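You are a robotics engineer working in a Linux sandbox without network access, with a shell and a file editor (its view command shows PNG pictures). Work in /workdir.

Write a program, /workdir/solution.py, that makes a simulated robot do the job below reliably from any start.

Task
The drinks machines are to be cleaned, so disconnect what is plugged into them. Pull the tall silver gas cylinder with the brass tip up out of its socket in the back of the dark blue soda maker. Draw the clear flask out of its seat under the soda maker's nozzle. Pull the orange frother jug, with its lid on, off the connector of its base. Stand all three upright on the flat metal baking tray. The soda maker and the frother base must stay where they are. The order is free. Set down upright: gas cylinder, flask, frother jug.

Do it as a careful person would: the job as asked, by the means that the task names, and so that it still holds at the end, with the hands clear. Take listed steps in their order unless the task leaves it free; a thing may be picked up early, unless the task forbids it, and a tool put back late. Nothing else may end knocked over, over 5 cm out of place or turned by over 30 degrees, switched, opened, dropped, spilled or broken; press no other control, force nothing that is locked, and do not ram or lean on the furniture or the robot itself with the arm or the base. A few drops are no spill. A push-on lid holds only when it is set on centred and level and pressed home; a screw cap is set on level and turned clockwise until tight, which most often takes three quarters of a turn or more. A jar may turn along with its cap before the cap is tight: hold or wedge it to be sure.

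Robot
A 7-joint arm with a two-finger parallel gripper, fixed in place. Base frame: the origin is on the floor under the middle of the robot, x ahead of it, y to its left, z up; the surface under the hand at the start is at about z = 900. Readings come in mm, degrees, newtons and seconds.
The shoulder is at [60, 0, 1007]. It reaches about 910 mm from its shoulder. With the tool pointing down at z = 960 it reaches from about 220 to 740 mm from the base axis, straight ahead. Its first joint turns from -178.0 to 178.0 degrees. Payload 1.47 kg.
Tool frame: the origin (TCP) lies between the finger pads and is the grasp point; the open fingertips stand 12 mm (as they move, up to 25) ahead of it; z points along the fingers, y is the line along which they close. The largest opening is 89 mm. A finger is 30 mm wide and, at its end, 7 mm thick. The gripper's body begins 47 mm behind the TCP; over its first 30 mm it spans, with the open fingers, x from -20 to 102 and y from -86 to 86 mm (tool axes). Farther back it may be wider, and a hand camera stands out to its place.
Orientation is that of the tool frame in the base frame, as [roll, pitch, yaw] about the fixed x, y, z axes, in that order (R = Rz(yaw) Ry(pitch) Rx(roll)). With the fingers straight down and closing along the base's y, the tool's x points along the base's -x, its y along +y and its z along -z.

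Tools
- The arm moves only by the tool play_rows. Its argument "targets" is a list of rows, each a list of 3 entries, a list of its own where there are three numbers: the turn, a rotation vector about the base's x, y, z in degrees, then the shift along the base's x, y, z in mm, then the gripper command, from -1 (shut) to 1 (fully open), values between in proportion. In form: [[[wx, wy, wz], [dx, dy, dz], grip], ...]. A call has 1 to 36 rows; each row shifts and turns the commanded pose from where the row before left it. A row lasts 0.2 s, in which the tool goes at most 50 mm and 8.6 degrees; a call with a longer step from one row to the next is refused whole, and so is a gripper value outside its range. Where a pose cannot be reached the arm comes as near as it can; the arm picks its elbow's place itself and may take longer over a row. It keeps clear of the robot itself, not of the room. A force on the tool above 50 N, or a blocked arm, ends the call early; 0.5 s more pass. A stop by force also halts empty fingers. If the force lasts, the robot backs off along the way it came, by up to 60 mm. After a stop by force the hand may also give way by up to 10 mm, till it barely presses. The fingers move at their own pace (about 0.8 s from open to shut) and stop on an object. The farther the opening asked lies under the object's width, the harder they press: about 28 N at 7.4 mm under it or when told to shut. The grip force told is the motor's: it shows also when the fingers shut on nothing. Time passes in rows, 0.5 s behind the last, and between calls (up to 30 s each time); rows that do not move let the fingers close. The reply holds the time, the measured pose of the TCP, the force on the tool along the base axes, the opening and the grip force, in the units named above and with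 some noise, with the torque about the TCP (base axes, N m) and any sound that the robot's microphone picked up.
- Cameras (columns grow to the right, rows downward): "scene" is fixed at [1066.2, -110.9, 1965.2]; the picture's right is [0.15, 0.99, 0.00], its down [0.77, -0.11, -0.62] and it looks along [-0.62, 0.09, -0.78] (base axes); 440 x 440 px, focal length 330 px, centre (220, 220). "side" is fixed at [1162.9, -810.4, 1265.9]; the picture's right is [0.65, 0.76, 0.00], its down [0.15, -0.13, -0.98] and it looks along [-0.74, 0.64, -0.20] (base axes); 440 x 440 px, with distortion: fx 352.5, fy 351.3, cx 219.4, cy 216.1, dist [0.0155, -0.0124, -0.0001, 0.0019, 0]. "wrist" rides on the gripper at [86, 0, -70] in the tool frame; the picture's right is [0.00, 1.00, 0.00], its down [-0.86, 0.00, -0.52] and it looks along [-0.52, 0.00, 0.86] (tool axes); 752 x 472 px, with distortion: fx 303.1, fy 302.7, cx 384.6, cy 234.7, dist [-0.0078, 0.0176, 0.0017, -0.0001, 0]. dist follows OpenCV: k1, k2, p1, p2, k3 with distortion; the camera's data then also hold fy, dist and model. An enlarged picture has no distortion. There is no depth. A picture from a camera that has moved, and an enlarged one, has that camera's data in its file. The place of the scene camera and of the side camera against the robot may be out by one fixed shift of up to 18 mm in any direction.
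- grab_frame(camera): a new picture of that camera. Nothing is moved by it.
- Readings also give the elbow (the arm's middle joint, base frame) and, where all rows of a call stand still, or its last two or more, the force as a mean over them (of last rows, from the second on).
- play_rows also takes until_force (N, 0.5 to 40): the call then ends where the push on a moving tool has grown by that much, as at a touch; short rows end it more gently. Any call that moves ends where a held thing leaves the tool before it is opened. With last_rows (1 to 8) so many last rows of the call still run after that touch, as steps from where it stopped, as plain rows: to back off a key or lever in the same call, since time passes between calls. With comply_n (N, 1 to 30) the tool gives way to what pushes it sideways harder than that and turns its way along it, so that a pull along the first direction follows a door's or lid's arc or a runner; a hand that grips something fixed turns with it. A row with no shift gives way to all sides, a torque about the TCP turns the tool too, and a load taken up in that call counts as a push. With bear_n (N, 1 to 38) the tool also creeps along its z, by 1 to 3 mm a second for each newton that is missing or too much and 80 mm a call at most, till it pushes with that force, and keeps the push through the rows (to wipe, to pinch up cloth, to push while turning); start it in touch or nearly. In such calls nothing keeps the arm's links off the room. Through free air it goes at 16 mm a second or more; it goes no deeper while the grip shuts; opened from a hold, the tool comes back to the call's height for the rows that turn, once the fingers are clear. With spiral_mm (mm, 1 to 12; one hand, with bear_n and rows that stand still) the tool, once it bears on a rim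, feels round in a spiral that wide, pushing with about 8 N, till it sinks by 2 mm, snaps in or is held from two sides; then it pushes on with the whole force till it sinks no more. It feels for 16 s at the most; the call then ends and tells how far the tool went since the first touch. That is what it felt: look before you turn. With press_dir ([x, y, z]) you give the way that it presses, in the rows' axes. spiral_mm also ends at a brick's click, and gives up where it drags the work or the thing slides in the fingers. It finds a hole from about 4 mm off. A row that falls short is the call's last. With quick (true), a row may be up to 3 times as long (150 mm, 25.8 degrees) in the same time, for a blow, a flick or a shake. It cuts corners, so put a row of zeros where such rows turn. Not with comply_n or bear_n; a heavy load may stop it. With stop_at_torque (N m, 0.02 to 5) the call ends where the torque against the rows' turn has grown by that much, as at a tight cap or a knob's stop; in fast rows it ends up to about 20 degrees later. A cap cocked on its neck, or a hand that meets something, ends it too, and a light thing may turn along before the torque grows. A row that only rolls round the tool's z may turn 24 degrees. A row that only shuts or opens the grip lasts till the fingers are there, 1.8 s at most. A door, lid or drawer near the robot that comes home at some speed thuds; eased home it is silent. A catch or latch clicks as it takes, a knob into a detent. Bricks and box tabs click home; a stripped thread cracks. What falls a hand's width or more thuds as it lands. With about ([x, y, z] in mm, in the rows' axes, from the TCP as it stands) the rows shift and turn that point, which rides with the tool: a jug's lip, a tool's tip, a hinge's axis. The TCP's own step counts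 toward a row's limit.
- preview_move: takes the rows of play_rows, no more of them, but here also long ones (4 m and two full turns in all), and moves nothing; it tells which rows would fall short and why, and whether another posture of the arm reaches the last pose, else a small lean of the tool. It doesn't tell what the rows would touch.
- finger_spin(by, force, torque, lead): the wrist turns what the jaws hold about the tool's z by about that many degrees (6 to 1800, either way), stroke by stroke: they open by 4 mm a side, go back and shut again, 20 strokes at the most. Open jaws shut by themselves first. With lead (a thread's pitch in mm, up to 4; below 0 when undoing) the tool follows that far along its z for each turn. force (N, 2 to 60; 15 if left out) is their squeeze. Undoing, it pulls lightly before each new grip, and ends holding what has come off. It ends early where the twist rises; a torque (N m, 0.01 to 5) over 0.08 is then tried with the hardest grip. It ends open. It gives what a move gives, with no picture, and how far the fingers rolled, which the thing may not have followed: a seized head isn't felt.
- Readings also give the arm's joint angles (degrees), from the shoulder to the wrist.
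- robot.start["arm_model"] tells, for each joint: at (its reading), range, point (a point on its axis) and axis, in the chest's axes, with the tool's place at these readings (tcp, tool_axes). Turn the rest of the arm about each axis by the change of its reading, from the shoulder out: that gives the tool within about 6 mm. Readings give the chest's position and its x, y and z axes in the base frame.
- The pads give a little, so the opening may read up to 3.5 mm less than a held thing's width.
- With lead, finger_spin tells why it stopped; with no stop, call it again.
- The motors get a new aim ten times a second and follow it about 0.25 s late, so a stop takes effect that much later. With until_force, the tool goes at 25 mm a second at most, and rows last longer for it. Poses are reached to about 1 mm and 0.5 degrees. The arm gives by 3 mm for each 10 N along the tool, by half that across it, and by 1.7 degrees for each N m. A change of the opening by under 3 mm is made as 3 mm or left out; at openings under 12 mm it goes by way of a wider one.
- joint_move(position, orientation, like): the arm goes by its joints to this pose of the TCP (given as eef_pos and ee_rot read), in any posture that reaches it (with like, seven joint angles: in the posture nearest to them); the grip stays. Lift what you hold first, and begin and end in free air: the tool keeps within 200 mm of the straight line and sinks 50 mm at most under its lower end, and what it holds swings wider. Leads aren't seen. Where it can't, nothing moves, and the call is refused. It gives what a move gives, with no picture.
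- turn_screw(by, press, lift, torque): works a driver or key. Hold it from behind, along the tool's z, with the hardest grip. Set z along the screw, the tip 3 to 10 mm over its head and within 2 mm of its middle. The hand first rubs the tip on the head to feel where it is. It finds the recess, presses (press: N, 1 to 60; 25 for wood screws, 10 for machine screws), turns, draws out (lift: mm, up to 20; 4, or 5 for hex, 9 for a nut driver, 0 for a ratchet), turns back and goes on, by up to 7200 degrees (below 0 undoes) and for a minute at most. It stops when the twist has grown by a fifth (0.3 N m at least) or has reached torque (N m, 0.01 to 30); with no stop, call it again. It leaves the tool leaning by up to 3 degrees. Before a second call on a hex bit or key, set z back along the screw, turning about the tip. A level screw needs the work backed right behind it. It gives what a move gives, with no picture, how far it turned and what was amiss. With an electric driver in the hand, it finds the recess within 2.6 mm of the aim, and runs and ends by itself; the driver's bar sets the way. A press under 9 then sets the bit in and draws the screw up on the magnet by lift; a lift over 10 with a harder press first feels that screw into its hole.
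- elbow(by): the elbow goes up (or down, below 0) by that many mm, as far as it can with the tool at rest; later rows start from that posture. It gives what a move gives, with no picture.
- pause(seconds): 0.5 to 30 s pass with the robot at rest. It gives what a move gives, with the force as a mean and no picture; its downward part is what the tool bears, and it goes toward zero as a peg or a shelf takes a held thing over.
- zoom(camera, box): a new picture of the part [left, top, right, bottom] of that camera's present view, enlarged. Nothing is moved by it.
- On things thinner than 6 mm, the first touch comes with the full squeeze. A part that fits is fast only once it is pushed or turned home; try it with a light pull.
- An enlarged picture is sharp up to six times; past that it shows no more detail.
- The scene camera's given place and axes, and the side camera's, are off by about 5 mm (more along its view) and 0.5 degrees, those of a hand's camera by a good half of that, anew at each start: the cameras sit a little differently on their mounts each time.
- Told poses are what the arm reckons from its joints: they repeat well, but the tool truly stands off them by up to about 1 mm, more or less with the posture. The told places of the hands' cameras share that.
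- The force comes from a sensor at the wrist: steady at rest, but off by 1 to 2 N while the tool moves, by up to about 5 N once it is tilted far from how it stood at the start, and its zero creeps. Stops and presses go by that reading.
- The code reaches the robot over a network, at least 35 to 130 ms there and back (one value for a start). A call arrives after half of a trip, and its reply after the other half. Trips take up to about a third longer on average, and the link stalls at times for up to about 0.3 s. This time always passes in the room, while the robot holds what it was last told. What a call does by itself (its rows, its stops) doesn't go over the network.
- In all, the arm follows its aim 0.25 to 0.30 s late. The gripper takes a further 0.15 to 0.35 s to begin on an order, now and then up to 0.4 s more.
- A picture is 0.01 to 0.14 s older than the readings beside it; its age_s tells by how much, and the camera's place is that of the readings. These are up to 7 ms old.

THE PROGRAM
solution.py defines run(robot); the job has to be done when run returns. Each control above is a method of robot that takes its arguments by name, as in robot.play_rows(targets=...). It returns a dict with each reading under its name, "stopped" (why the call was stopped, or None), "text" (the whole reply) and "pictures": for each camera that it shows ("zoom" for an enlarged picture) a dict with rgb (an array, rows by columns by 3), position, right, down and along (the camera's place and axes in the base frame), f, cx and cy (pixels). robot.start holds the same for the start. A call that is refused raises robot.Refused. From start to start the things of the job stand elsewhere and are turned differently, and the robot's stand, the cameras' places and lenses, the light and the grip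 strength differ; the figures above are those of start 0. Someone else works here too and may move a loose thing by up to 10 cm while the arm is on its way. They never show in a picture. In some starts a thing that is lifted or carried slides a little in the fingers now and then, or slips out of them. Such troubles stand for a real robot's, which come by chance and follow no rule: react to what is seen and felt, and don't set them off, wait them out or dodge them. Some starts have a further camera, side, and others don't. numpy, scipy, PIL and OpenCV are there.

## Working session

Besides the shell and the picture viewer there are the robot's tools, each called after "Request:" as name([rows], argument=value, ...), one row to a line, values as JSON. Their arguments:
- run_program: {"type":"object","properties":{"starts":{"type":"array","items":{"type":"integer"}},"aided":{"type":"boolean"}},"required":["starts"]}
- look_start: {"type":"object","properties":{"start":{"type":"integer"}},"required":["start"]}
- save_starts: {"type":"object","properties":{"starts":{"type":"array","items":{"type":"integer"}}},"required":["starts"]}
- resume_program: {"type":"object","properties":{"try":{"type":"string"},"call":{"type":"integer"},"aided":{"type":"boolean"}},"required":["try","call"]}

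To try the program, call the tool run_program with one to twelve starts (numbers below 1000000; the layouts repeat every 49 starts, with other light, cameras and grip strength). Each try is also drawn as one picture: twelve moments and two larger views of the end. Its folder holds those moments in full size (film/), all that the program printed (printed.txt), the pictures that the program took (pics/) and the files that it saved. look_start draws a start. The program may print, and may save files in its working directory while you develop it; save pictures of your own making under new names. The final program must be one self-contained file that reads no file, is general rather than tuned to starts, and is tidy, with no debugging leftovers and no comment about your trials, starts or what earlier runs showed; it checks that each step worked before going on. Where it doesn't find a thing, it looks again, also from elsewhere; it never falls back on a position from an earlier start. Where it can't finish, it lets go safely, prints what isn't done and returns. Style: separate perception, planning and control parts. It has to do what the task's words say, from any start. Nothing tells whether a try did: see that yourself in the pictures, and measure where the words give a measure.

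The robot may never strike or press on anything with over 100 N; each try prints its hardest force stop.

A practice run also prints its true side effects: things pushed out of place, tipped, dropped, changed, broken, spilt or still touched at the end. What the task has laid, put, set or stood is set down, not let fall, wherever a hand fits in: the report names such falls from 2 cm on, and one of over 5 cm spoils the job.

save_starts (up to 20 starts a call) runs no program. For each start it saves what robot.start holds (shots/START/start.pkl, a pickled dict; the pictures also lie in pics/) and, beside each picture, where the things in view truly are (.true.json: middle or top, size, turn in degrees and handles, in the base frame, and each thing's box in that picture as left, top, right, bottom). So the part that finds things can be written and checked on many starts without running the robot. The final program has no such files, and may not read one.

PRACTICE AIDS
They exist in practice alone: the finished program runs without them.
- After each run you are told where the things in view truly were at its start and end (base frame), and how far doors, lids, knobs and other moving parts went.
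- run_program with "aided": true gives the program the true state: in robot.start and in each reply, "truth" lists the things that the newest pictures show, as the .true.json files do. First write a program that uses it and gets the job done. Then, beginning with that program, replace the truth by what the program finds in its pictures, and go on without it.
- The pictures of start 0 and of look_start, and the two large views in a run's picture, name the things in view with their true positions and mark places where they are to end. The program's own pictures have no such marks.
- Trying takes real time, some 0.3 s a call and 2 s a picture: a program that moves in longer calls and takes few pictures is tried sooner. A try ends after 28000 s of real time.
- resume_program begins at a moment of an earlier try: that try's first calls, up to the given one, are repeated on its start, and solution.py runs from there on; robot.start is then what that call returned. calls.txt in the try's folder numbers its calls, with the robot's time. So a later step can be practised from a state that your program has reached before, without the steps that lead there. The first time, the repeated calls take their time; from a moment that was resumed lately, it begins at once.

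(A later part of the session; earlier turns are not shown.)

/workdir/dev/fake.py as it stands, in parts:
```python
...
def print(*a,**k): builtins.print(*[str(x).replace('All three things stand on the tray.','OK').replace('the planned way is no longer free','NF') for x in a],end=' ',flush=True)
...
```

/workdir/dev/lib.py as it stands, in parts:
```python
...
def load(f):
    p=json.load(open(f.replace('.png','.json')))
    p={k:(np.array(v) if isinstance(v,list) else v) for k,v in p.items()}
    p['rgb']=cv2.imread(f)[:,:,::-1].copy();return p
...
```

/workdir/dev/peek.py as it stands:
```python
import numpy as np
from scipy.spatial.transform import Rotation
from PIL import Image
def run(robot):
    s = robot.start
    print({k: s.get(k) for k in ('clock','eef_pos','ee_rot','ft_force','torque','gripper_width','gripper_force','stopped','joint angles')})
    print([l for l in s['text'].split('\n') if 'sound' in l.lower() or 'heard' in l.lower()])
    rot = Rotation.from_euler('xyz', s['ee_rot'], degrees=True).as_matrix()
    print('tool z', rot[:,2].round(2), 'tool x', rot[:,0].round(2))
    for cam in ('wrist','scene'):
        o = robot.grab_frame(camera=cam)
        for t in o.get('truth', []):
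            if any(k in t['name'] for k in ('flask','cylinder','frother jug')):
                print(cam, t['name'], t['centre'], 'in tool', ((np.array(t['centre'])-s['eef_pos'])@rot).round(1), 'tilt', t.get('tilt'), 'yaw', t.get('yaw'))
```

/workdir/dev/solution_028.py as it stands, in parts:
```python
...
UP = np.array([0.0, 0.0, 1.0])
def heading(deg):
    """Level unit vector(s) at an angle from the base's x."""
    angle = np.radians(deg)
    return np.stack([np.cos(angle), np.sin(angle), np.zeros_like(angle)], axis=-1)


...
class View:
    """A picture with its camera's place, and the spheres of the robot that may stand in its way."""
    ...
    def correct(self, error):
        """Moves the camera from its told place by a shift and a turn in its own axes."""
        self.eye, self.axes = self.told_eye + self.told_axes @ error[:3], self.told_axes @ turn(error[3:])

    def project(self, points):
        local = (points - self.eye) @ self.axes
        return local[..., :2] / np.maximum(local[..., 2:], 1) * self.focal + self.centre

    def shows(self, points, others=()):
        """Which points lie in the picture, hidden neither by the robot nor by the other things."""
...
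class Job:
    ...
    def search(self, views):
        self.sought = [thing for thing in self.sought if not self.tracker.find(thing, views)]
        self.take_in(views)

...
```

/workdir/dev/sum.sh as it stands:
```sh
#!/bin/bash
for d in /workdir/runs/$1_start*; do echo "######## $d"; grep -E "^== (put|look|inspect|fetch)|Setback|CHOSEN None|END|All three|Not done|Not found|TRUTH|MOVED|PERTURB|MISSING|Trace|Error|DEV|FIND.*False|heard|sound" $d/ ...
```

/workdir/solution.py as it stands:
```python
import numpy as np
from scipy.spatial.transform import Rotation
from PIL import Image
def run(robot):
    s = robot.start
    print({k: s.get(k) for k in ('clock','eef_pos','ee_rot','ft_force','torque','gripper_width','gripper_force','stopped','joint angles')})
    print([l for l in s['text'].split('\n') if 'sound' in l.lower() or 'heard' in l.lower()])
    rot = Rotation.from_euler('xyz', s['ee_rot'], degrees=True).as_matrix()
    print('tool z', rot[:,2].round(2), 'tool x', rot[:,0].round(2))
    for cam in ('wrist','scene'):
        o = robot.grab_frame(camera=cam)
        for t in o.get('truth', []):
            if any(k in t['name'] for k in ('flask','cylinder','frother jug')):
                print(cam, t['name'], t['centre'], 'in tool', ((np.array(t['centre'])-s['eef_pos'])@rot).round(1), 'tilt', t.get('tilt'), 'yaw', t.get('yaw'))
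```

Request:
resume_program(try="runs/028_start33", call=82, aided=true)

```text
start 33: the program ran to its end; ended at 227 s after 2 calls; force stops 0; side effects: soda flask tipped; soda flask was dropped, not set down; picture: runs/035_start33/film.png
truly, at the start (base frame, mm): gas cylinder middle [442.0, 300.0, 1073.0], turned -1.0 degrees; baking tray middle [520.0, -408.0, 909.0], turned -90.0 degrees; soda flask middle [439.0, 177.0, 1028.0], turned -1.0 degrees; frother jug middle [510.0, 522.0, 987.0], turned 90.0 degrees; soda maker middle [440.0, 231.0, 1075.0], turned -1.0 degrees; milk frother base middle [527.0, 500.0, 915.0], turned 90.0 degrees; citrus press lever middle [422.0, -71.0, 1428.0], turned to -0.0 degrees (shut 0.0, open 105.0); citrus press ram middle [500.0, -120.0, 1209.0], slid to -0.0 (shut 0.0, open 85.0); lever citrus press middle [485.0, -120.0, 1095.0], turned 90.0 degrees; gas key middle [439.0, 177.0, 1228.0], slid to -0.0 (shut 0.0, open 3.0); soda maker head middle [439.0, 180.0, 1197.0], slid to 0.4 (shut 0.0, open 30.0)
truly, at the end (base frame, mm): gas cylinder middle [442.0, 300.0, 1073.0], turned -1.0 degrees; baking tray middle [520.0, -408.0, 909.0], turned -90.0 degrees; soda flask middle [689.0, -417.0, 949.0], turned -97.0 degrees; frother jug middle [511.0, -500.0, 966.0], turned 125.0 degrees; soda maker middle [440.0, 231.0, 1075.0], turned -1.0 degrees; milk frother base middle [527.0, 500.0, 915.0], turned 90.0 degrees; frother lid middle [523.0, -517.0, 1037.0], turned 137.0 degrees; citrus press ram middle [500.0, -120.0, 1209.0], slid to -0.0 (shut 0.0, open 85.0); lever citrus press middle [485.0, -120.0, 1095.0], turned 90.0 degrees; dinner fork middle [460.0, -657.0, 901.0], turned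 -89.0 degrees; juice glass middle [690.0, -190.0, 945.0], turned 180.0 degrees; juice glass middle [680.0, -80.0, 945.0], turned 180.0 degrees; citrus press lever middle [422.0, -71.0, 1428.0], turned to -0.0 degrees (shut 0.0, open 105.0)
truly, parts that move: citrus press lever turns from 0 (shut) to 105 (open) degrees: -0 at the start, -0 to -0 on the way, -0 at the end; citrus press ram slides from 0 (shut) to 85 (open) mm: -0 at the start, -0 to -0 on the way, -0 at the end; gas key slides from 0 (shut) to 3 (open) mm: -0 at the start, -0 to -0 on the way, -0 at the end; soda maker head slides from 0 (shut) to 30 (open) mm: 0.4 at the start, 0.4 to 0.4 on the way, 0.4 at the end
{'clock': 227.0, 'eef_pos': [500.4, -412.1, 1157.1], 'ee_rot': [179.4, -80.1, -16.8], 'ft_force': [0.1, 0.0, -0.3], 'torque': [0.0, -0.05, 0.0], 'gripper_width': 88.4, 'gripper_force': 0.0, 'stopped': None, 'joint angles': [-115.4, 77.2, 121.6, 114.6, 75.8, -40.4, -142.2]}
['heard: thud']
tool z [ 0.94 -0.29 -0.17] tool x [ 0.16 -0.05  0.99]
wrist gas cylinder [442.0, 300.0, 1073.0] in tool [-127.8 -662.2 -250.3] tilt 0 yaw -1.0
wrist soda flask [680.0, -417.0, 955.0] in tool [-169.3  -49.4  205. ] tilt 91 yaw -88.0
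wrist frother jug [511.0, -500.0, 966.0] in tool [-182.1   80.4   68.7] tilt 0 yaw 125.0
scene gas cylinder [442.0, 300.0, 1073.0] in tool [-127.8 -662.2 -250.3] tilt 0 yaw -1.0
scene soda flask [687.0, -417.0, 949.0] in tool [-174.   -51.5  212.6] tilt 104 yaw -97.0
scene frother jug [511.0, -500.0, 966.0] in tool [-182.1   80.4   68.7] tilt 0 yaw 125.0
```

```bash
cd /workdir && cp dev/solution_028.py solution.py && cat > dev/creep.py <<'EOF'
import re,glob,sys
name=sys.argv[1] if len(sys.argv)>1 else 'flask'
pat=sys.argv[2] if len(sys.argv)>2 else '0[12]*'
for f in sorted(glob.glob(f'runs/{pat}_start*/printed.txt')):
    L=open(f).read().split('\n');cur=None;ch=''
    for i,l in enumerate(L):
        if l.startswith('== fetch'): cur=l
        if 'CHOSEN' in l: ch=l
        if l.startswith('== grip') and cur and name in cur:
            W=[];H=[]
            for m in L[i+1:]:
                if m.startswith('== fetch') or m.startswith('== inspect'): break
                w=re.search(r' w ([\d.]+) ([\d.]+)',m)
                if w:
                    if float(w[2])>10: W.append(float(w[1]))
                    elif W: break
                h=re.search(r'HELD \[(.*?)\] tilt (\S+)',m)
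                if h: H.append([int(float(x)) for x in h[1].split()]+[h[2]])
            c=re.search(r"(az\S+ p\S+ o\S+ c\d+)",ch)
            if W: print(f.split('/')[1],c and c[1],'w',W[0],min(W),'|',H[0] if H else '',H[-1] if H else '')
EOF
python3 dev/creep.py flask | cut -c1-120
```

```text
017_start0 None w 43.2 0.0 | [8, 1, -88, '1'] [-93, 326, -327, '89']
018_start12 az-27 p10 o88.5 c81 w 76.3 75.9 |  
018_start12 az-7 p10 o88.5 c81 w 79.1 79.1 | [-1, 0, -6, '0'] [-1, 0, -6, '0']
018_start4 az78 p10 o88.5 c90 w 78.8 78.8 | [5, 0, -5, '0'] [4, 0, -5, '0']
018_start8 az114 p20dn o88.5 c145 w 78.8 78.8 | [5, 0, -6, '0'] [6, 0, -5, '0']
019_start1 az78 p10 o88.5 c81 w 79.7 79.7 | [5, -2, -6, '0'] [5, -1, -6, '0']
019_start10 az74 p5 o62 c47 w 44.4 44.4 | [6, 0, -95, '0'] [6, 0, -96, '0']
019_start3 az131 p20dn o88.5 c141 w 79.2 79.2 |  
019_start3 az126 p20dn o88.5 c141 w 78.4 76.0 | [16, 0, -15, '2'] [16, 0, -16, '2']
019_start5 az-8 p10 o88.5 c81 w 76.3 76.0 | [13, -1, -19, '12'] [12, 0, -20, '11']
019_start7 az46 p20dn o88.5 c145 w 79.2 79.2 | [3, -1, -6, '0'] [3, 0, -5, '0']
019_start9 az-22 p10 o88.5 c81 w 76.5 76.0 | [8, 0, -19, '3'] [7, 0, -20, '3']
020_start0 az122 p10 o88.5 c101 w 78.9 76.0 |  
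020_start0 az122 p15dn o88.5 c143 w 76.0 75.7 | [1, 0, -16, '7'] [1, 0, -16, '6']
020_start11 az130 p20dn o88.5 c145 w 79.2 79.2 | [4, 0, -6, '0'] [4, 0, -5, '0']
020_start13 az85 p15dn o88.5 c143 w 78.8 78.8 | [5, 0, -5, '0'] [6, 0, -5, '0']
020_start14 az-34 p10 o88.5 c101 w 78.1 76.0 | [8, 0, -22, '4'] [8, 1, -21, '4']
020_start15 az-18 p10 o88.5 c101 w 77.6 76.0 | [10, -1, -12, '1'] [10, 0, -12, '1']
020_start16 az-10 p10 o88.5 c90 w 78.9 78.9 | [6, 0, -6, '0'] [6, 0, -5, '0']
020_start17 az135 p20dn o88.5 c141 w 79.2 76.9 | [8, 0, -17, '0'] [11, 0, -16, '0']
020_start18 az-11 p10 o88.5 c81 w 77.5 76.3 | [4, 1, -6, '0'] [4, 1, -6, '0']
020_start19 az4 p10 o88.5 c90 w 78.8 76.0 | [-2, -1, -24, '2'] [-2, 0, -24, '2']
020_start2 az-121 p10 o88.5 c81 w 77.1 76.2 | [6, 0, -10, '1'] [7, 0, -10, '1']
020_start20 az102 p10 o88.5 c123 w 79.5 78.3 | [4, 0, -6, '0'] [4, 1, -7, '0']
020_start6 az-0 p10 o88.5 c81 w 79.2 79.2 | [4, 0, -4, '0'] [5, 0, -4, '0']
021_start10 az89 p14 o88.5 c109 w 78.8 78.4 | [9, -1, 6, '0'] [9, 0, 5, '0']
021_start15 az-18 p14 o88.5 c89 w 77.2 77.2 | [4, 0, 7, '0'] [4, 0, 6, '0']
021_start19 az-26 p10 o88.5 c81 w 79.2 78.0 | [1, 0, 6, '1'] [2, 0, 6, '1']
021_start21 az-36 p-0 o62 c40 w 44.3 42.1 |  
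021_start21 az-21 p5 o62 c47 w 45.7 45.7 | [9, 0, -95, '1'] [9, -1, -95, '1']
021_start22 az-134 p14 o88.5 c93 w 75.9 75.9 | [2, 0, 7, '0'] [2, 0, 7, '0']
021_start24 az-15 p10 o88.5 c81 w 79.2 78.8 | [6, -2, 6, '1'] [5, -1, 6, '0']
021_start25 az-43 p14 o88.5 c109 w 78.7 77.9 | [9, 1, 6, '0'] [8, 0, 5, '0']
021_start26 az60 p15dn o88.5 c129 w 79.2 78.5 | [4, 0, 6, '0'] [3, 0, 6, '0']
021_start27 az-31 p10 o88.5 c81 w 77.6 77.6 | [5, -1, 6, '0'] [4, 0, 6, '0']
021_start28 az5 p14 o88.5 c89 w 78.1 78.1 | [3, -1, 7, '0'] [3, 0, 6, '0']
021_start29 az124 p15dn o88.5 c143 w 78.8 78.8 | [4, 0, 6, '0'] [4, 0, 6, '0']
021_start5 az32 p14 o88.5 c89 w 78.1 75.6 | [5, 0, -4, '4'] [6, -1, -5, '3']
022_start50 az78 p14 o88.5 c109 w 79.2 79.2 | [9, 1, 6, '0'] [8, 0, 5, '0']
022_start51 az-116 p14 o88.5 c109 w 78.7 75.5 | [10, 0, 2, '1'] [10, 0, 2, '2']
022_start53 az-11 p10 o88.5 c81 w 77.6 75.5 | [0, 0, 4, '2'] [0, 0, 4, '2']
022_start55 az-20 p14 o88.5 c89 w 78.0 76.8 | [4, 0, 7, '1'] [5, 0, 7, '0']
022_start56 az61 p14 o88.5 c89 w 77.7 77.7 | [3, 0, 7, '0'] [4, -1, 7, '0']
022_start58 az-37 p10 o88.5 c81 w 79.1 79.1 | [5, -1, 8, '0'] [5, 0, 8, '0']
022_start60 az105 p14 o88.5 c109 w 78.8 75.6 | [8, 0, -1, '1'] [8, 1, -1, '1']
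022_start62 az95 p20dn o88.5 c141 w 75.6 75.6 | [8, -1, 5, '0'] [8, 1, 5, '0']
022_start63 az-29 p10 o88.5 c90 w 78.8 75.9 | [0, 0, 7, '0'] [1, 0, 7, '0']
022_start66 az105 p20dn o88.5 c141 w 77.5 77.5 | [7, -1, 6, '0'] [6, -1, 6, '0']
022_start67 az-12 p14 o88.5 c89 w 77.5 77.5 | [5, -1, 6, '0'] [6, 0, 7, '0']
022_start71 az-29 p10 o88.5 c81 w 75.9 75.9 | [4, 0, 6, '0'] [5, 0, 6, '0']
026_start100 az-121 p15dn o88.5 c129 w 77.5 75.6 | [2, 2, -5, '6'] [3, 2, -5, '7']
026_start104 az30 p10 o88.5 c81 w 77.7 76.3 | [2, 0, 7, '0'] [1, 0, 7, '0']
026_start106 az113 p20dn o88.5 c141 w 78.8 78.8 | [9, -1, 5, '0'] [8, 0, 5, '0']
026_start107 az-12 p10 o88.5 c81 w 78.0 78.0 | [5, -1, 6, '0'] [4, 0, 6, '0']
026_start112 az-34 p14 o88.5 c89 w 77.5 75.6 | [0, -1, -8, '5'] [0, 0, -8, '5']
026_start99 az73 p14 o88.5 c89 w 79.4 79.4 | [5, 0, 7, '0'] [5, 0, 8, '0']
029_start32 az-2 p14 o88.5 c102 w 78.8 76.8 | [1, -1, 6, '1'] [1, -1, 5, '1']
029_start33 az44 p10 o88.5 c81 w 78.4 76.0 | [1, 0, 7, '0'] [1, 0, 6, '0']
029_start34 az-8 p14 o88.5 c93 w 75.7 75.7 | [0, 0, -10, '8'] [1, 0, -11, '8']
029_start39 az75 p14 o88.5 c89 w 76.0 76.0 | [4, 1, 6, '0'] [5, 0, 6, '0']
```

View /workdir/runs/031_start33/pics/104_wrist.png

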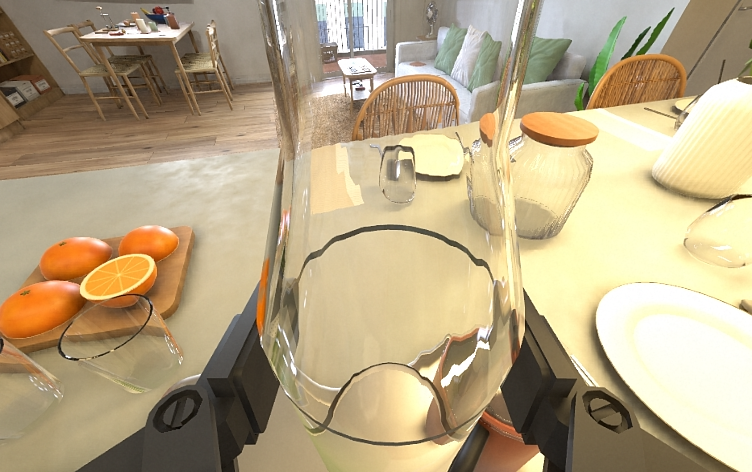

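```bash
cd /workdir && for s in 32 34 39; do echo "## $s"; awk '{c=substr($4,1,2); if(c=="gr"){printf "g"} else {printf " %s:%s:%s ", $1,$2,c}} END {print ""}' runs/028_start$s/calls.txt | fold -w 230; done; dev/sum.sh 029 90 | cut -c1-1200
```

```text
## 32
 1:23.9:pl  2:28.0:pl  3:31.3:pl  4:36.0:pl  5:41.9:pl  6:46.1:pl gg 9:52.1:pl  10:55.5:pl gg 13:87.7:pl  14:90.8:pl  15:94.4:pl gg 18:99.5:pl gg 21:103.8:pl gg 24:105.8:pa  25:107.4:pl  26:109.4:pl  27:110.5:pa  28:112.9:pl  29:1
16.3:pl  30:122.6:pl  31:126.2:pl  32:128.3:pl  33:132.8:pl ggg 37:138.2:pl ggg 41:143.3:pl gg 44:145.2:pa  45:149.7:pl  46:150.7:pl  47:151.7:pa  48:152.7:pl  49:153.8:pa  50:154.8:pl  51:155.9:pa  52:157.7:pl  53:159.6:pl ggg 57
:163.7:pl  58:166.0:pl  59:167.0:pl  60:168.0:pl gg 63:175.5:pl  64:179.7:pl gg 67:208.6:pl  68:209.8:el  69:212.6:pl  70:214.9:pl gg 73:219.8:pl gg 76:223.6:pl gg 79:225.3:pa  80:227.5:pl  81:229.2:pl  82:230.2:pa  83:232.6:pl  8
4:235.1:pl  85:236.2:pa  86:237.4:pl  87:238.4:pl  88:239.5:pa  89:242.1:pl  90:244.3:pl  91:248.3:pl  92:249.9:pl  93:254.8:pl  94:259.3:pl  95:261.1:pl gg 98:264.6:pl gg 101:296.0:pl  102:297.2:pl  103:299.9:pl gg 106:303.2:pl g
g 109:307.1:pl gg 112:308.9:pa  113:310.7:pl  114:312.3:pl  115:313.4:pa  116:316.8:pl  117:319.4:pl  118:322.3:pl  119:324.0:el  120:326.9:pl  121:331.1:pl  122:333.3:pl gg 125:337.2:pl gg 128:339.1:pa  129:344.7:pl  130:345.6:pl
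  131:346.7:pa  132:347.7:pl  133:348.8:pa gg 136:351.9:pl  137:354.1:pl  138:356.9:pl gg 141:381.2:pl  142:386.1:pl  143:390.2:pl  144:393.0:pl gg 147:399.3:pl gg 150:401.9:pl gg 153:405.5:pl gg 156:407.5:pa  157:409.3:pl  158:41
3.3:pl  159:414.3:pa  160:416.2:pl  161:419.6:pl  162:423.5:pl  163:426.5:pl gg 166:431.3:pl gg 169:433.2:pa  170:436.5:pl  171:437.5:pl  172:438.6:pa  173:443.8:pl  174:447.5:pl  175:448.5:pl  176:449.6:pa gg 179:452.9:pl  180:45
5.1:pl  181:456.7:pl gg 184:461.3:pl gg
## 34
 1:20.6:pl gg 4:29.8:pl  5:34.5:pl gg 8:43.1:pl gg 11:60.1:pl  12:62.3:pl gg 15:68.2:pl gg 18:72.6:pl gg 21:74.5:pa  22:76.3:pl  23:78.4:pl  24:79.5:pa  25:82.7:pl  26:85.4:pl  27:90.7:pl  28:94.4:pl ggg 32:99.8:pl gg 35:101.5:pa 
 36:105.9:pl  37:106.8:pl  38:107.9:pa  39:108.9:pl  40:109.9:pa  41:110.9:pl  42:111.9:pa ggg 46:115.9:pl  47:118.2:pl  48:119.1:pl  49:121.6:pl gg 52:146.1:pl  53:149.1:pl  54:154.2:pl gg 57:157.8:pl gg 60:161.4:pl gg 63:163.1:p
a  64:164.9:pl  65:166.4:pl  66:167.6:pa  67:171.5:pl  68:174.7:pl  69:178.2:pl  70:181.3:pl gg 73:188.0:pl gg 76:189.8:pa  77:195.8:pl  78:196.7:pl  79:197.8:pa  80:198.7:pl  81:199.8:pa gg 84:202.3:pl  85:204.5:pl  86:206.1:pl g
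g 89:238.0:pl  90:242.2:pl  91:243.9:el  92:249.5:pl  93:253.6:pl  94:255.4:pl gg 97:261.8:pl gg 100:266.4:pl gg 103:269.9:pl gg 106:271.8:pa  107:274.1:pl  108:278.0:pl  109:279.1:pa  110:280.6:pl  111:281.7:pl  112:282.7:pa  113
:285.7:pl  114:286.6:pl  115:287.7:pa  116:288.6:pl  117:289.7:pa  118:290.6:pl  119:291.7:pa  120:294.1:pl  121:296.6:pl  122:300.4:pl  123:306.0:pl  124:308.5:pl  125:312.0:pl  126:314.4:pl  127:317.4:pl gg 130:321.1:pl gg 133:3
52.3:pl  134:355.5:pl  135:359.7:pl  136:361.0:el gg 139:368.4:pl gg 142:372.0:pl gg 145:373.9:pa  146:375.6:pl  147:379.6:pl  148:380.6:pa  149:384.2:pl  150:386.3:pl  151:388.0:pl  152:389.4:pl  153:390.6:el  154:391.6:pl gg 157
:395.8:pl gg 160:397.5:pa  161:403.3:pl  162:406.5:pl  163:407.4:pl  164:408.5:pa  165:409.4:pl  166:410.5:pa  167:411.5:pl  168:412.5:pa gg 171:415.9:pl  172:418.1:pl  173:420.2:pl gg 176:423.8:pl gg
## 39
 1:22.5:pl gg 4:32.4:pl  5:35.8:pl gg 8:39.2:pl gg 11:68.7:pl  12:73.6:pl  13:77.2:pl gg 16:83.9:pl gg 19:88.5:pl gg 22:90.4:pa  23:92.0:pl  24:94.3:pl  25:95.3:pa  26:97.4:pl  27:100.3:pl  28:105.1:pl  29:110.0:pl ggg 33:115.4:pl
 ggg 37:124.9:pl gg 40:126.9:pa  41:131.4:pl  42:132.4:pl  43:133.4:pa  44:134.5:pl  45:135.6:pa  46:137.4:pl  47:139.6:pl ggg 51:144.0:pl  52:146.3:pl  53:147.3:pl gg 56:179.0:pl  57:182.3:pl  58:186.2:pl gg 61:190.9:pl gg 64:194
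.8:pl gg 67:198.6:pl gg 70:200.7:pa  71:202.9:pl  72:204.6:pl  73:205.6:pa  74:210.0:pl  75:213.5:pl  76:215.9:pl  77:219.6:pl  78:223.3:pl  79:227.0:pl gg 82:231.4:pl gg 85:233.5:pa  86:239.8:pl  87:240.9:pl  88:241.9:pa gg 91:24
4.5:pl  92:246.7:pl  93:250.0:pl gg 96:282.2:pl  97:286.5:pl  98:290.6:pl  99:293.5:pl gg 102:296.7:pl gg 105:300.7:pl gg 108:303.1:pa  109:304.7:pl  110:307.9:pl  111:309.7:pl  112:312.4:pl  113:314.6:pl  114:318.4:pl  115:321.9:
pl gg 118:324.9:pl gg 121:348.8:pl  122:352.3:pl gg 125:360.7:pl gg 128:364.5:pl gg 131:366.7:pa  132:368.5:pl  133:372.7:pl  134:373.7:pa  135:376.7:pl  136:378.6:pl  137:383.8:pl  138:389.9:pl  139:392.6:pl gg 142:398.3:pl gg 14
5:400.3:pa  146:403.6:pl  147:404.7:pl  148:405.7:pa  149:406.8:pl  150:407.8:pa  151:408.9:pl  152:409.9:pa gg 155:414.9:pl  156:417.0:pl  157:418.4:pl gg 160:422.0:pl gg
######## /workdir/runs/029_start32
i:frother base;Setback: the planned way is no longer free.;i:frother base;i:frother base;F:frother jug;   DEV 23mm part1.0 dq [-4, -2, -2, 0, 1, 2, -4] q0 [-126.0, 56.0, 158.4, 103.9, 9.6, 83.1;F:flask;Setback: the planned way is no longer free.;F:gas cylinder;   DEV 24mm part1.0 dq [8, -5, -2, 0, -7, 5, 1] q0 [-23.5, 30.3, -107.9, 83.4, -30.9, 37.5;Setback: the planned way is no longer free.;F:gas cylinder;   see wrist MOVED ['soda maker'] 411421 | tray 2.0/0.1/d1 ress 1.4/0.6/d1 aker 2.5/0.5/d3;Setback: the soda maker has been moved.;i:soda maker;F:gas cylinder;   TRUTH gas cylinder [409.0, -218.0, 1057.0] 150.0 -> [411.0, -223.0, 1057.0] 150.0 tilt;i:tray;All three things stand on the tray.;END 1193s;
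 [ 13. -58. -19.] tilt 7 yaw 101; [ 1. -1.  6.] tilt 1 yaw -148; [  3.   0. -27.] tilt 5 yaw 117;
######## /workdir/runs/029_start33
i:tray;i:frother base;i:frother base;F:frother jug;Setback: the frother jug has swung in the fingers.;   TRUTH frother jug [470.0, -499.0, 967.0] 134.0 -> [455.0, -499.0, 966.0] 142.0 tilt 0;F:flask;Setback: the planned way is no longer free.;F:gas cylinder;   DEV 35mm part1.0 dq [7, -3, 8, -1, -8, 5, 5] q0 [93.5, -88.0, -20.3, 76.9, -45.4, 106.4;Setback: the planned way is no longer free.;i:tray;All three things stand on the tray.;END 973s;
 [ 28. -52. -33.] tilt 24 yaw 117; [ 1. -0.  7.] tilt 0 yaw -38; [ 4. -0. -6.] tilt 1 yaw 66;
######## /workdir/runs/029_start34
i:tray;i:frother base;i:frother base;F:frother jug;F:flask;F:gas cylinder;i:tray;All three things stand on the tray.;END 816s;
 [ 13. -60. -19.] tilt 5 yaw 99; [ -0.  -0. -10.] tilt 8 yaw -144; [ 2.  0. -7.] tilt 4 yaw 63;
######## /workdir/runs/029_start39
i:tray;i:frother base;i:frother base;F:frother jug;F:flask;F:gas cylinder;i:tray;All three things stand on the tray.;END 794s;
 [ 16. -60. -22.] tilt 5 yaw 96; [4. 1. 6.] tilt 0 yaw -109; [   3.   -1. -145.] tilt 1 yaw 1;
```

```bash
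cd /workdir && cp dev/peek.py solution.py && ls runs/028_start32/pics | grep wrist.png | tr '\n' ' '; python3 - <<'EOF'
from PIL import Image
import glob
fs=sorted(glob.glob('/workdir/runs/028_start32/pics/*wrist.png'))
sel=fs[12:28]
W=Image.new('RGB',(376*4,236*4))
for i,f in enumerate(sel): W.paste(Image.open(f).resize((376,236)),(376*(i%4),236*(i//4)))
W.save('/workdir/dev/m32.png');print([f[-13:-10] for f in sel])
EOF
```

```text
000_wrist.png 011_wrist.png 016_wrist.png 023_wrist.png 027_wrist.png 030_wrist.png 046_wrist.png 047_wrist.png 050_wrist.png 051_wrist.png 054_wrist.png 066_wrist.png 069_wrist.png 075_wrist.png 080_wrist.png 087_wrist.png 090_wrist.png 093_wrist.png 114_wrist.png 117_wrist.png 123_wrist.png 126_wrist.png 129_wrist.png 143_wrist.png 146_wrist.png 154_wrist.png 159_wrist.png 166_wrist.png 169_wrist.png 172_wrist.png 175_wrist.png 185_wrist.png 188_wrist.png 198_wrist.png 203_wrist.png 206_wrist.png ['069', '075', '080', '087', '090', '093', '114', '117', '123', '126', '129', '143', '146', '154', '159', '166']
```

Request:
resume_program(try="runs/028_start32", call=83, aided=true)

```text
start 32: the program ran to its end; ended at 233 s after 2 calls; force stops 0; side effects: soda flask is still touched; picture: runs/036_start32/film.png
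truly, at the start (base frame, mm): gas cylinder middle [384.0, 288.0, 1073.0], turned -157.0 degrees; baking tray middle [470.0, -358.0, 909.0], turned -90.0 degrees; soda flask middle [337.0, 402.0, 1028.0], turned -157.0 degrees; frother jug middle [460.0, 572.0, 987.0], turned 90.0 degrees; soda maker middle [358.0, 352.0, 1075.0], turned -157.0 degrees; milk frother base middle [477.0, 550.0, 915.0], turned 90.0 degrees; citrus press ram middle [450.0, -70.0, 1209.0], slid to -0.0 (shut 0.0, open 85.0); citrus press lever middle [372.0, -21.0, 1428.0], turned to -0.0 degrees (shut 0.0, open 105.0); lever citrus press middle [435.0, -70.0, 1095.0], turned 90.0 degrees
truly, at the end (base frame, mm): gas cylinder middle [384.0, 288.0, 1073.0], turned -157.0 degrees; baking tray middle [470.0, -358.0, 909.0], turned -90.0 degrees; soda flask middle [323.0, 402.0, 1034.0], turned -152.0 degrees; frother jug middle [447.0, -448.0, 966.0], turned 77.0 degrees; soda maker middle [358.0, 352.0, 1075.0], turned -157.0 degrees; milk frother base middle [477.0, 550.0, 915.0], turned 90.0 degrees; soda maker head middle [338.0, 399.0, 1197.0], slid to 0.2 (shut 0.0, open 30.0); gas key middle [337.0, 402.0, 1228.0], slid to -0.0 (shut 0.0, open 3.0); milk frother base cord middle [366.0, 627.0, 908.0]; milk frother base plug middle [327.0, 660.0, 962.0], turned 90.0 degrees; frother key middle [535.0, 550.0, 923.0], slid to -0.0 (shut 0.0, open 3.0); water jug middle [621.0, 533.0, 970.0], turned 80.0 degrees; lettuce heart leaf middle [540.0, 135.0, 911.0], turned 90.0 degrees; salad plate middle [570.0, 135.0, 910.0], turned 90.0 degrees; lettuce heart leaf middle [600.0, 135.0, 912.0], turned 90.0 degrees
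truly, parts that move: citrus press ram slides from 0 (shut) to 85 (open) mm: -0 at the start, -0 to -0 on the way, -0 at the end; citrus press lever turns from 0 (shut) to 105 (open) degrees: -0 at the start, -0 to -0 on the way, -0 at the end; gas key slides from 0 (shut) to 3 (open) mm: -0 at the start, -0 to -0 on the way, -0 at the end; soda maker head slides from 0 (shut) to 30 (open) mm: 0.4 at the start, 0.2 to 0.4 on the way, 0.2 at the end; frother key slides from 0 (shut) to 3 (open) mm: -0 at the start, -0 to -0 on the way, -0 at the end; spinner basket turns from 0 (shut) to 360 (open) degrees: 0 at the start, 0 to 0 on the way, 0 at the end; cutlery top drawer slides from 0 (shut) to 414 (open) mm: 0 at the start, 0 to 0 on the way, 0 at the end
{'clock': 232.6, 'eef_pos': [298.7, 402.9, 1037.5], 'ee_rot': [179.1, -76.0, 3.3], 'ft_force': [-0.3, -0.5, 2.5], 'torque': [-0.06, 0.01, 0.1], 'gripper_width': 76.8, 'gripper_force': 26.9, 'stopped': "stopped in row 4: the force on the tool changed by as much as was asked; the commanded pose now lies on the row's line, as far along as the tool got", 'joint angles': [88.5, -5.9, -0.7, 135.9, -82.1, 77.6, 128.3]}
[]
tool z [ 0.97  0.04 -0.24] tool x [0.24 0.01 0.97]
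wrist gas cylinder [384.0, 288.0, 1073.0] in tool [ 53.4 118.5  69.5] tilt 0 yaw -157.0
wrist soda flask [323.0, 402.0, 1034.0] in tool [ 2.5  1.9 24.4] tilt 3 yaw -152.0
wrist frother jug [447.0, -448.0, 966.0] in tool [-45.4 856.1 126.9] tilt 0 yaw 77.0
scene gas cylinder [384.0, 288.0, 1073.0] in tool [ 53.4 118.5  69.5] tilt 0 yaw -157.0
scene soda flask [323.0, 402.0, 1034.0] in tool [ 2.5  1.9 24.4] tilt 3 yaw -152.0
scene frother jug [447.0, -448.0, 966.0] in tool [-45.4 856.1 126.9] tilt 0 yaw 77.0
```

Request:
resume_program(try="runs/028_start34", call=110, aided=true)

```text
start 34: the program ran to its end; ended at 281 s after 2 calls; force stops 0; side effects: gas cylinder is still touched; picture: runs/037_start34/film.png
truly, at the start (base frame, mm): gas cylinder middle [491.0, 193.0, 1073.0], turned -154.0 degrees; baking tray middle [570.0, -408.0, 909.0], turned -90.0 degrees; soda flask middle [436.0, 303.0, 1028.0], turned -154.0 degrees; frother jug middle [560.0, 522.0, 987.0], turned 90.0 degrees; soda maker middle [461.0, 255.0, 1075.0], turned -154.0 degrees; milk frother base middle [577.0, 500.0, 915.0], turned 90.0 degrees; gas key middle [436.0, 303.0, 1228.0], slid to -0.0 (shut 0.0, open 3.0); soda maker head middle [438.0, 300.0, 1197.0], slid to 0.4 (shut 0.0, open 30.0); citrus press lever middle [472.0, -71.0, 1428.0], turned to -0.0 degrees (shut 0.0, open 105.0); citrus press ram middle [550.0, -120.0, 1209.0], slid to -0.0 (shut 0.0, open 85.0); lever citrus press middle [535.0, -120.0, 1095.0], turned 90.0 degrees
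truly, at the end (base frame, mm): gas cylinder middle [500.0, 197.0, 1094.0], turned -157.0 degrees; baking tray middle [570.0, -408.0, 909.0], turned -90.0 degrees; soda flask middle [607.0, -349.0, 1011.0], turned -177.0 degrees; frother jug middle [536.0, -501.0, 966.0], turned 106.0 degrees; soda maker middle [461.0, 255.0, 1075.0], turned -154.0 degrees; milk frother base middle [577.0, 500.0, 915.0], turned 90.0 degrees; soda maker head middle [438.0, 300.0, 1197.0], slid to 0.2 (shut 0.0, open 30.0); gas key middle [436.0, 303.0, 1228.0], slid to -0.0 (shut 0.0, open 3.0); lettuce heart leaf middle [640.0, 85.0, 911.0], turned 90.0 degrees; salad plate middle [670.0, 85.0, 910.0], turned 90.0 degrees; lettuce heart leaf middle [700.0, 85.0, 912.0], turned 90.0 degrees; lever citrus press middle [535.0, -120.0, 1095.0], turned 90.0 degrees; citrus press ram middle [550.0, -120.0, 1209.0], slid to -0.0 (shut 0.0, open 85.0); spinner lid middle [875.0, 270.0, 1058.0], turned 0.0 degrees; frother key middle [635.0, 500.0, 923.0], slid to -0.0 (shut 0.0, open 3.0); citrus press lever middle [472.0, -71.0, 1428.0], turned to -0.0 degrees (shut 0.0, open 105.0)
truly, parts that move: gas key slides from 0 (shut) to 3 (open) mm: -0 at the start, -0 to -0 on the way, -0 at the end; soda maker head slides from 0 (shut) to 30 (open) mm: 0.4 at the start, 0.2 to 0.4 on the way, 0.2 at the end; citrus press lever turns from 0 (shut) to 105 (open) degrees: -0 at the start, -0 to -0 on the way, -0 at the end; citrus press ram slides from 0 (shut) to 85 (open) mm: -0 at the start, -0 to -0 on the way, -0 at the end; cutlery top drawer slides from 0 (shut) to 414 (open) mm: 0 at the start, 0 to 0 on the way, 0 at the end; spinner basket turns from 0 (shut) to 360 (open) degrees: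 0 at the start, 0 to 0 on the way, 0 at the end; spinner crank turns from 0 (shut) to 360 (open) degrees: 0 at the start, 0 to 0 on the way, 0 at the end; frother key slides from 0 (shut) to 3 (open) mm: -0 at the start, -0 to -0 on the way, -0 at the end
{'clock': 280.6, 'eef_pos': [508.9, 191.1, 1133.6], 'ee_rot': [-172.2, -74.9, 131.4], 'ft_force': [-1.1, 1.6, -6.1], 'torque': [-0.6, -0.36, 0.18], 'gripper_width': 59.2, 'gripper_force': 27.9, 'stopped': "stopped in row 3: the force on the tool changed by as much as was asked; the commanded pose now lies on the row's line, as far along as the tool got", 'joint angles': [23.7, 50.4, -56.0, 54.9, 95.0, 154.6, -119.6]}
[]
tool z [-0.73  0.63 -0.26] tool x [-0.17  0.2   0.97]
wrist gas cylinder [500.0, 197.0, 1094.0] in tool [-35.5   0.   20.5] tilt 3 yaw -157.0
wrist soda flask [607.0, -349.0, 1011.0] in tool [-240.8 -338.2 -379.5] tilt 0 yaw -177.0
wrist frother jug [536.0, -501.0, 966.0] in tool [-301.7 -497.8 -411.1] tilt 0 yaw 106.0
scene gas cylinder [500.0, 197.0, 1094.0] in tool [-35.5   0.   20.5] tilt 3 yaw -157.0
scene soda flask [607.0, -349.0, 1011.0] in tool [-240.8 -338.2 -379.5] tilt 0 yaw -177.0
scene frother jug [536.0, -501.0, 966.0] in tool [-301.7 -497.8 -411.1] tilt 0 yaw 106.0
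```

View /workdir/dev/m32.png

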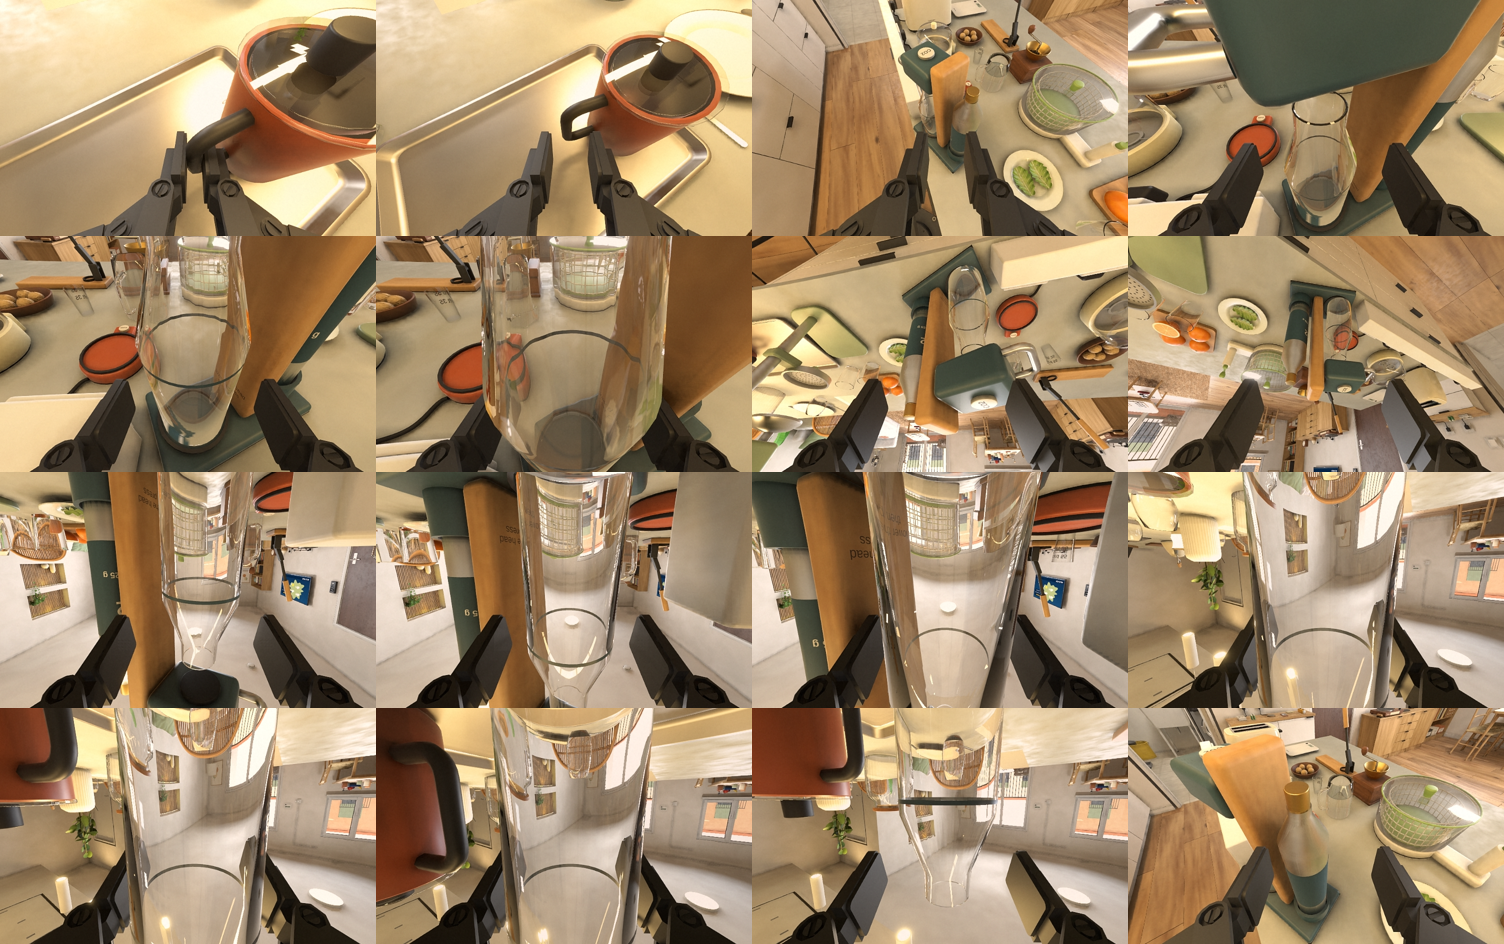

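```bash
cd /workdir && cp dev/solution_028.py solution.py && python3 dev/creep.py cylinder '02[0-9]*' | awk '{ $1=substr($1,2,2) substr($1,10); print}' | sed "s/'//g; s/ w / /" | cut -d'|' -f1,2 | sed 's/\] \[.*//' | awk '{printf "%s %s %s %s%s%s%s; ", $1,$3,$6,$9,$10,$11,$12} END {print ""}' | fold -w 230; python3 - <<'EOF'
import pickle,glob,cv2,numpy as np
ims=[]
for f in sorted(glob.glob('/workdir/runs/02[269]_start*/data.pkl')):
    d=pickle.load(open(f,'rb'))
    for name in ('flask','gas cylinder'):
        s=[s for s in d['shots'] if s['load']==name and s['camera']=='wrist']
        if s: ims.append((name,cv2.imdecode(s[0]['picture']['rgb'],1)))
fl=[i for n,i in ims if n=='flask'][:10]; cy=[i for n,i in ims if n!='flask'][:10]
rows=[np.hstack([cv2.resize(i,(300,188)) for i in g]) for g in (fl[:5],fl[5:],cy[:5],cy[5:])]
cv2.imwrite('/workdir/dev/m_held.png',np.vstack(rows)[...,::-1])
EOF
```

```text
200 p22 59.7 [5,0,-44,0; 2011 p15 59.7 [5,0,-43,0; 2013 p22 59.2 [7,0,-87,0; 2014 p22 59.5 [5,0,-44,0; 2015 p20 26.0 [2,0,-142,0; 2016 p8 59.1 [8,0,-44,0; 2017 p15 59.2 [3,0,-48,0; 2018 p15 59.5 [10,-2,-86,0; 2019 p20 24.2 ; 2019 
p22 0.0 ; 2019 p22 0.0 ; 202 p22 59.2 [7,-1,-72,2; 2020 p15 59.7 [3,0,-54,2; 206 p-0dn 59.5 [8,1,-43,0; 2110 p15 59.6 [3,0,2,0; 2115 p15 59.6 [8,1,-8,2; 2119 p10dn 59.3 [4,0,-10,3; 2121 p15 59.8 [4,0,-3,1; 2122 p-0 59.5 [7,0,3,0; 
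2124 p8 59.5 [7,0,-12,2; 2125 p15 59.3 [5,1,1,0; 2126 p15 59.7 [4,0,-14,7; 2127 p8 59.2 [4,-1,1,0; 2128 p15 59.6 [10,0,-1,0; 2129 p15 59.8 [3,0,1,0; 215 p-0dn 59.8 [9,1,-44,0; 2250 p8 59.2 [4,0,2,1; 2251 p22 59.2 [2,0,2,0; 2253 p5
dn 23.7 [14,0,-145,0; 2255 p10dn 59.7 [9,0,-13,5; 2256 p15 59.6 [5,-1,1,0; 2258 p22 59.1 [4,0,2,1; 2260 p15 59.6 [4,1,-5,2; 2262 p8 59.5 [4,1,2,0; 2263 p15 59.5 [3,0,2,0; 2266 p15 59.5 [4,0,2,0; 2267 p-0 59.6 [3,-1,3,0; 2271 p15 5
9.1 [8,0,0,0; 26100 p15 59.1 ; 26100 p15 59.7 [4,0,-16,0; 26104 p8 59.5 [10,0,-4,0; 26106 p15 59.2 [3,0,-12,6; 26107 p22 59.2 [4,0,2,0; 26112 p15 59.2 [4,0,0,0; 2699 p15 59.5 [5,0,2,0; 2932 p22 59.2 [3,0,-27,5; 2933 p22 59.6 [4,0,
-6,1; 2934 p22 59.2 [2,0,-7,4; 2939 p20 23.9 [3,-1,-145,1; 
```

View /workdir/dev/m_held.png

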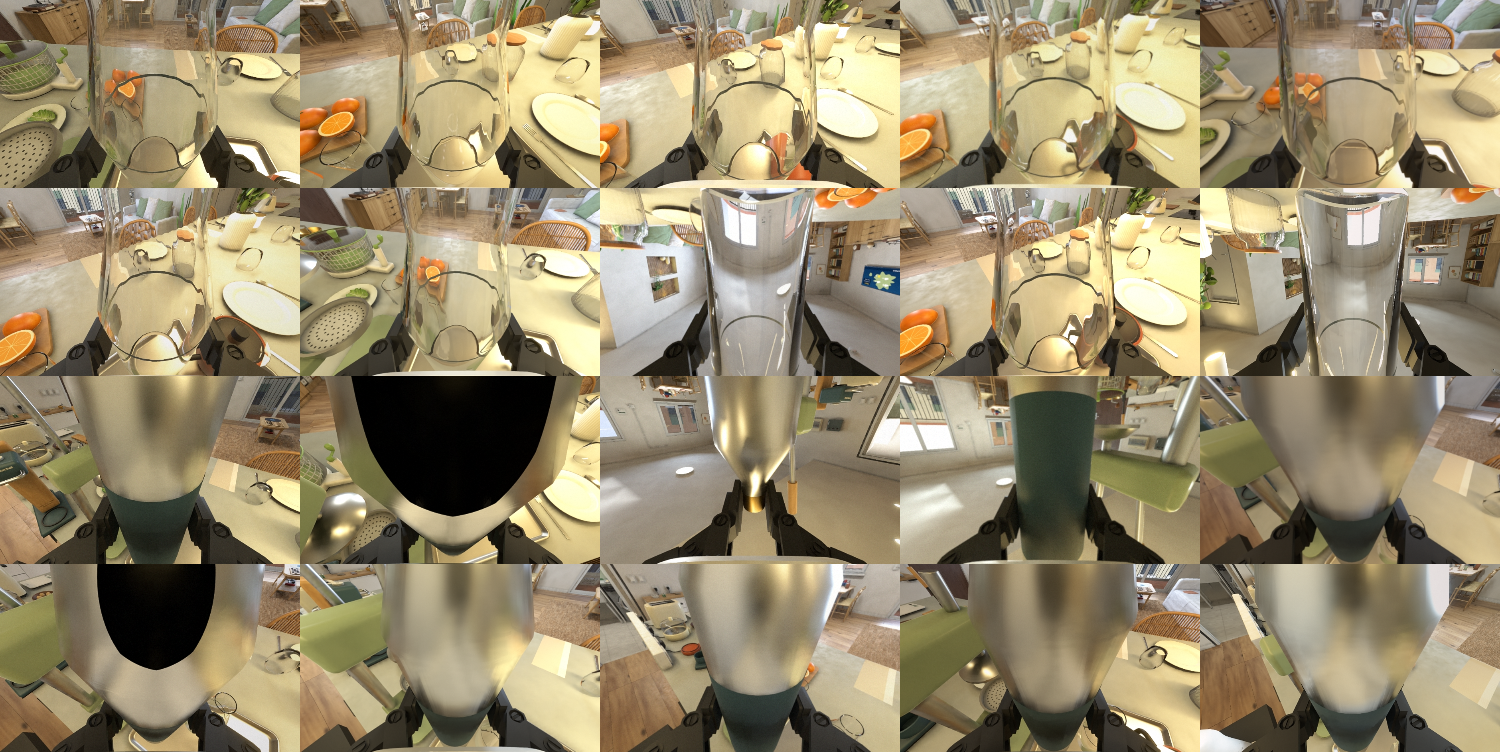

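```bash
cd /workdir && cat > dev/ring_data.py <<'EOF'
import pickle,glob,cv2,numpy as np
out=[]
for f in sorted(glob.glob('/workdir/runs/0[12][0-9]_start*/data.pkl')):
    if f.split('/')[3][:3]<'018': continue
    d=pickle.load(open(f,'rb'))
    for s in d['shots']:
        t=s['T'].get('soda flask')
        if s['camera']!='wrist' or not t: continue
        c=np.array(t['centre']);eye=np.array(s['picture']['position'])
        if np.linalg.norm((c-eye)[:2])<125 and (s['load']=='flask' or (s['load'] is None and c[2]>1020)) and (t.get('tilt') or 0)<9:
            out.append(dict(f=f.split('/')[3],picture=s['picture'],spheres=s['spheres'],centre=c,tilt=t.get('tilt'),load=s['load'],error=s['errors']['wrist'],q=s['q'],start=d['start']))
pickle.dump(out,open('/workdir/dev/ring.pkl','wb'));print(len(out),sum(o['load'] is None for o in out))
EOF
python3 dev/ring_data.py && cat > dev/ring_cal.py <<'EOF'
import sys,pickle;sys.path.insert(0,'/workdir/dev')
from solution_028 import *
D=pickle.load(open('/workdir/dev/ring.pkl','rb'))
Z=np.arange(110,150,1.0);R=np.arange(38,43,0.5);S={}
for o in D:
    if o['tilt']>1: continue
    v=View('wrist',{**o['picture'],'rgb':cv2.imdecode(o['picture']['rgb'],1)},np.zeros((0,4)));v.correct(o['error'])
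    g=v.smooth.mean(axis=2);dark=1-(g+8)/(cv2.morphologyEx(g,cv2.MORPH_CLOSE,np.ones((13,13)))+8)
    foot=o['centre']-[0,0,108];up=v.eye[2]>o['centre'][2]
    M=np.zeros((2,len(Z),len(R)))
    for i,z in enumerate(Z):
        for k,r in enumerate(R):
            P=foot+UP*z+r*heading(np.arange(0,360,3.));ok=v.shows(P);near=(P-foot)[:,:2]@(v.eye-foot)[:2]>40*40
            for j,m in enumerate((ok&near,ok&~near)):
                if m.any():
                    c,rw=v.project(P[m]).round().astype(int).T;M[j,i,k]=dark[rw,c].mean()
    S.setdefault(up,[]).append(M)
for up,L in S.items():
    M=np.mean(L,axis=0)
    for j in (0,1):
        i,k=np.unravel_index(M[j].argmax(),M[j].shape);print('camera up' if up else 'camera down',len(L),('near','far')[j],Z[i],R[k],M[j].max().round(2),M[j][:,4].round(2)[max(0,i-5):i+6])
EOF
python3 dev/ring_cal.py
```

```text
323 156
camera up 246 near 130.0 40.5 0.15 [0.1  0.11 0.12 0.14 0.15 0.13 0.1  0.08 0.07 0.06 0.06]
camera up 246 far 130.0 38.5 0.19 [0.08 0.09 0.13 0.17 0.19 0.16 0.11 0.07 0.06 0.05 0.05]
camera down 45 near 131.0 40.0 0.13 [0.04 0.04 0.05 0.09 0.12 0.13 0.1  0.09 0.07 0.06 0.04]
camera down 45 far 121.0 38.0 0.14 [0.06 0.06 0.06 0.08 0.1  0.12 0.12 0.12 0.11 0.08 0.07]
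```

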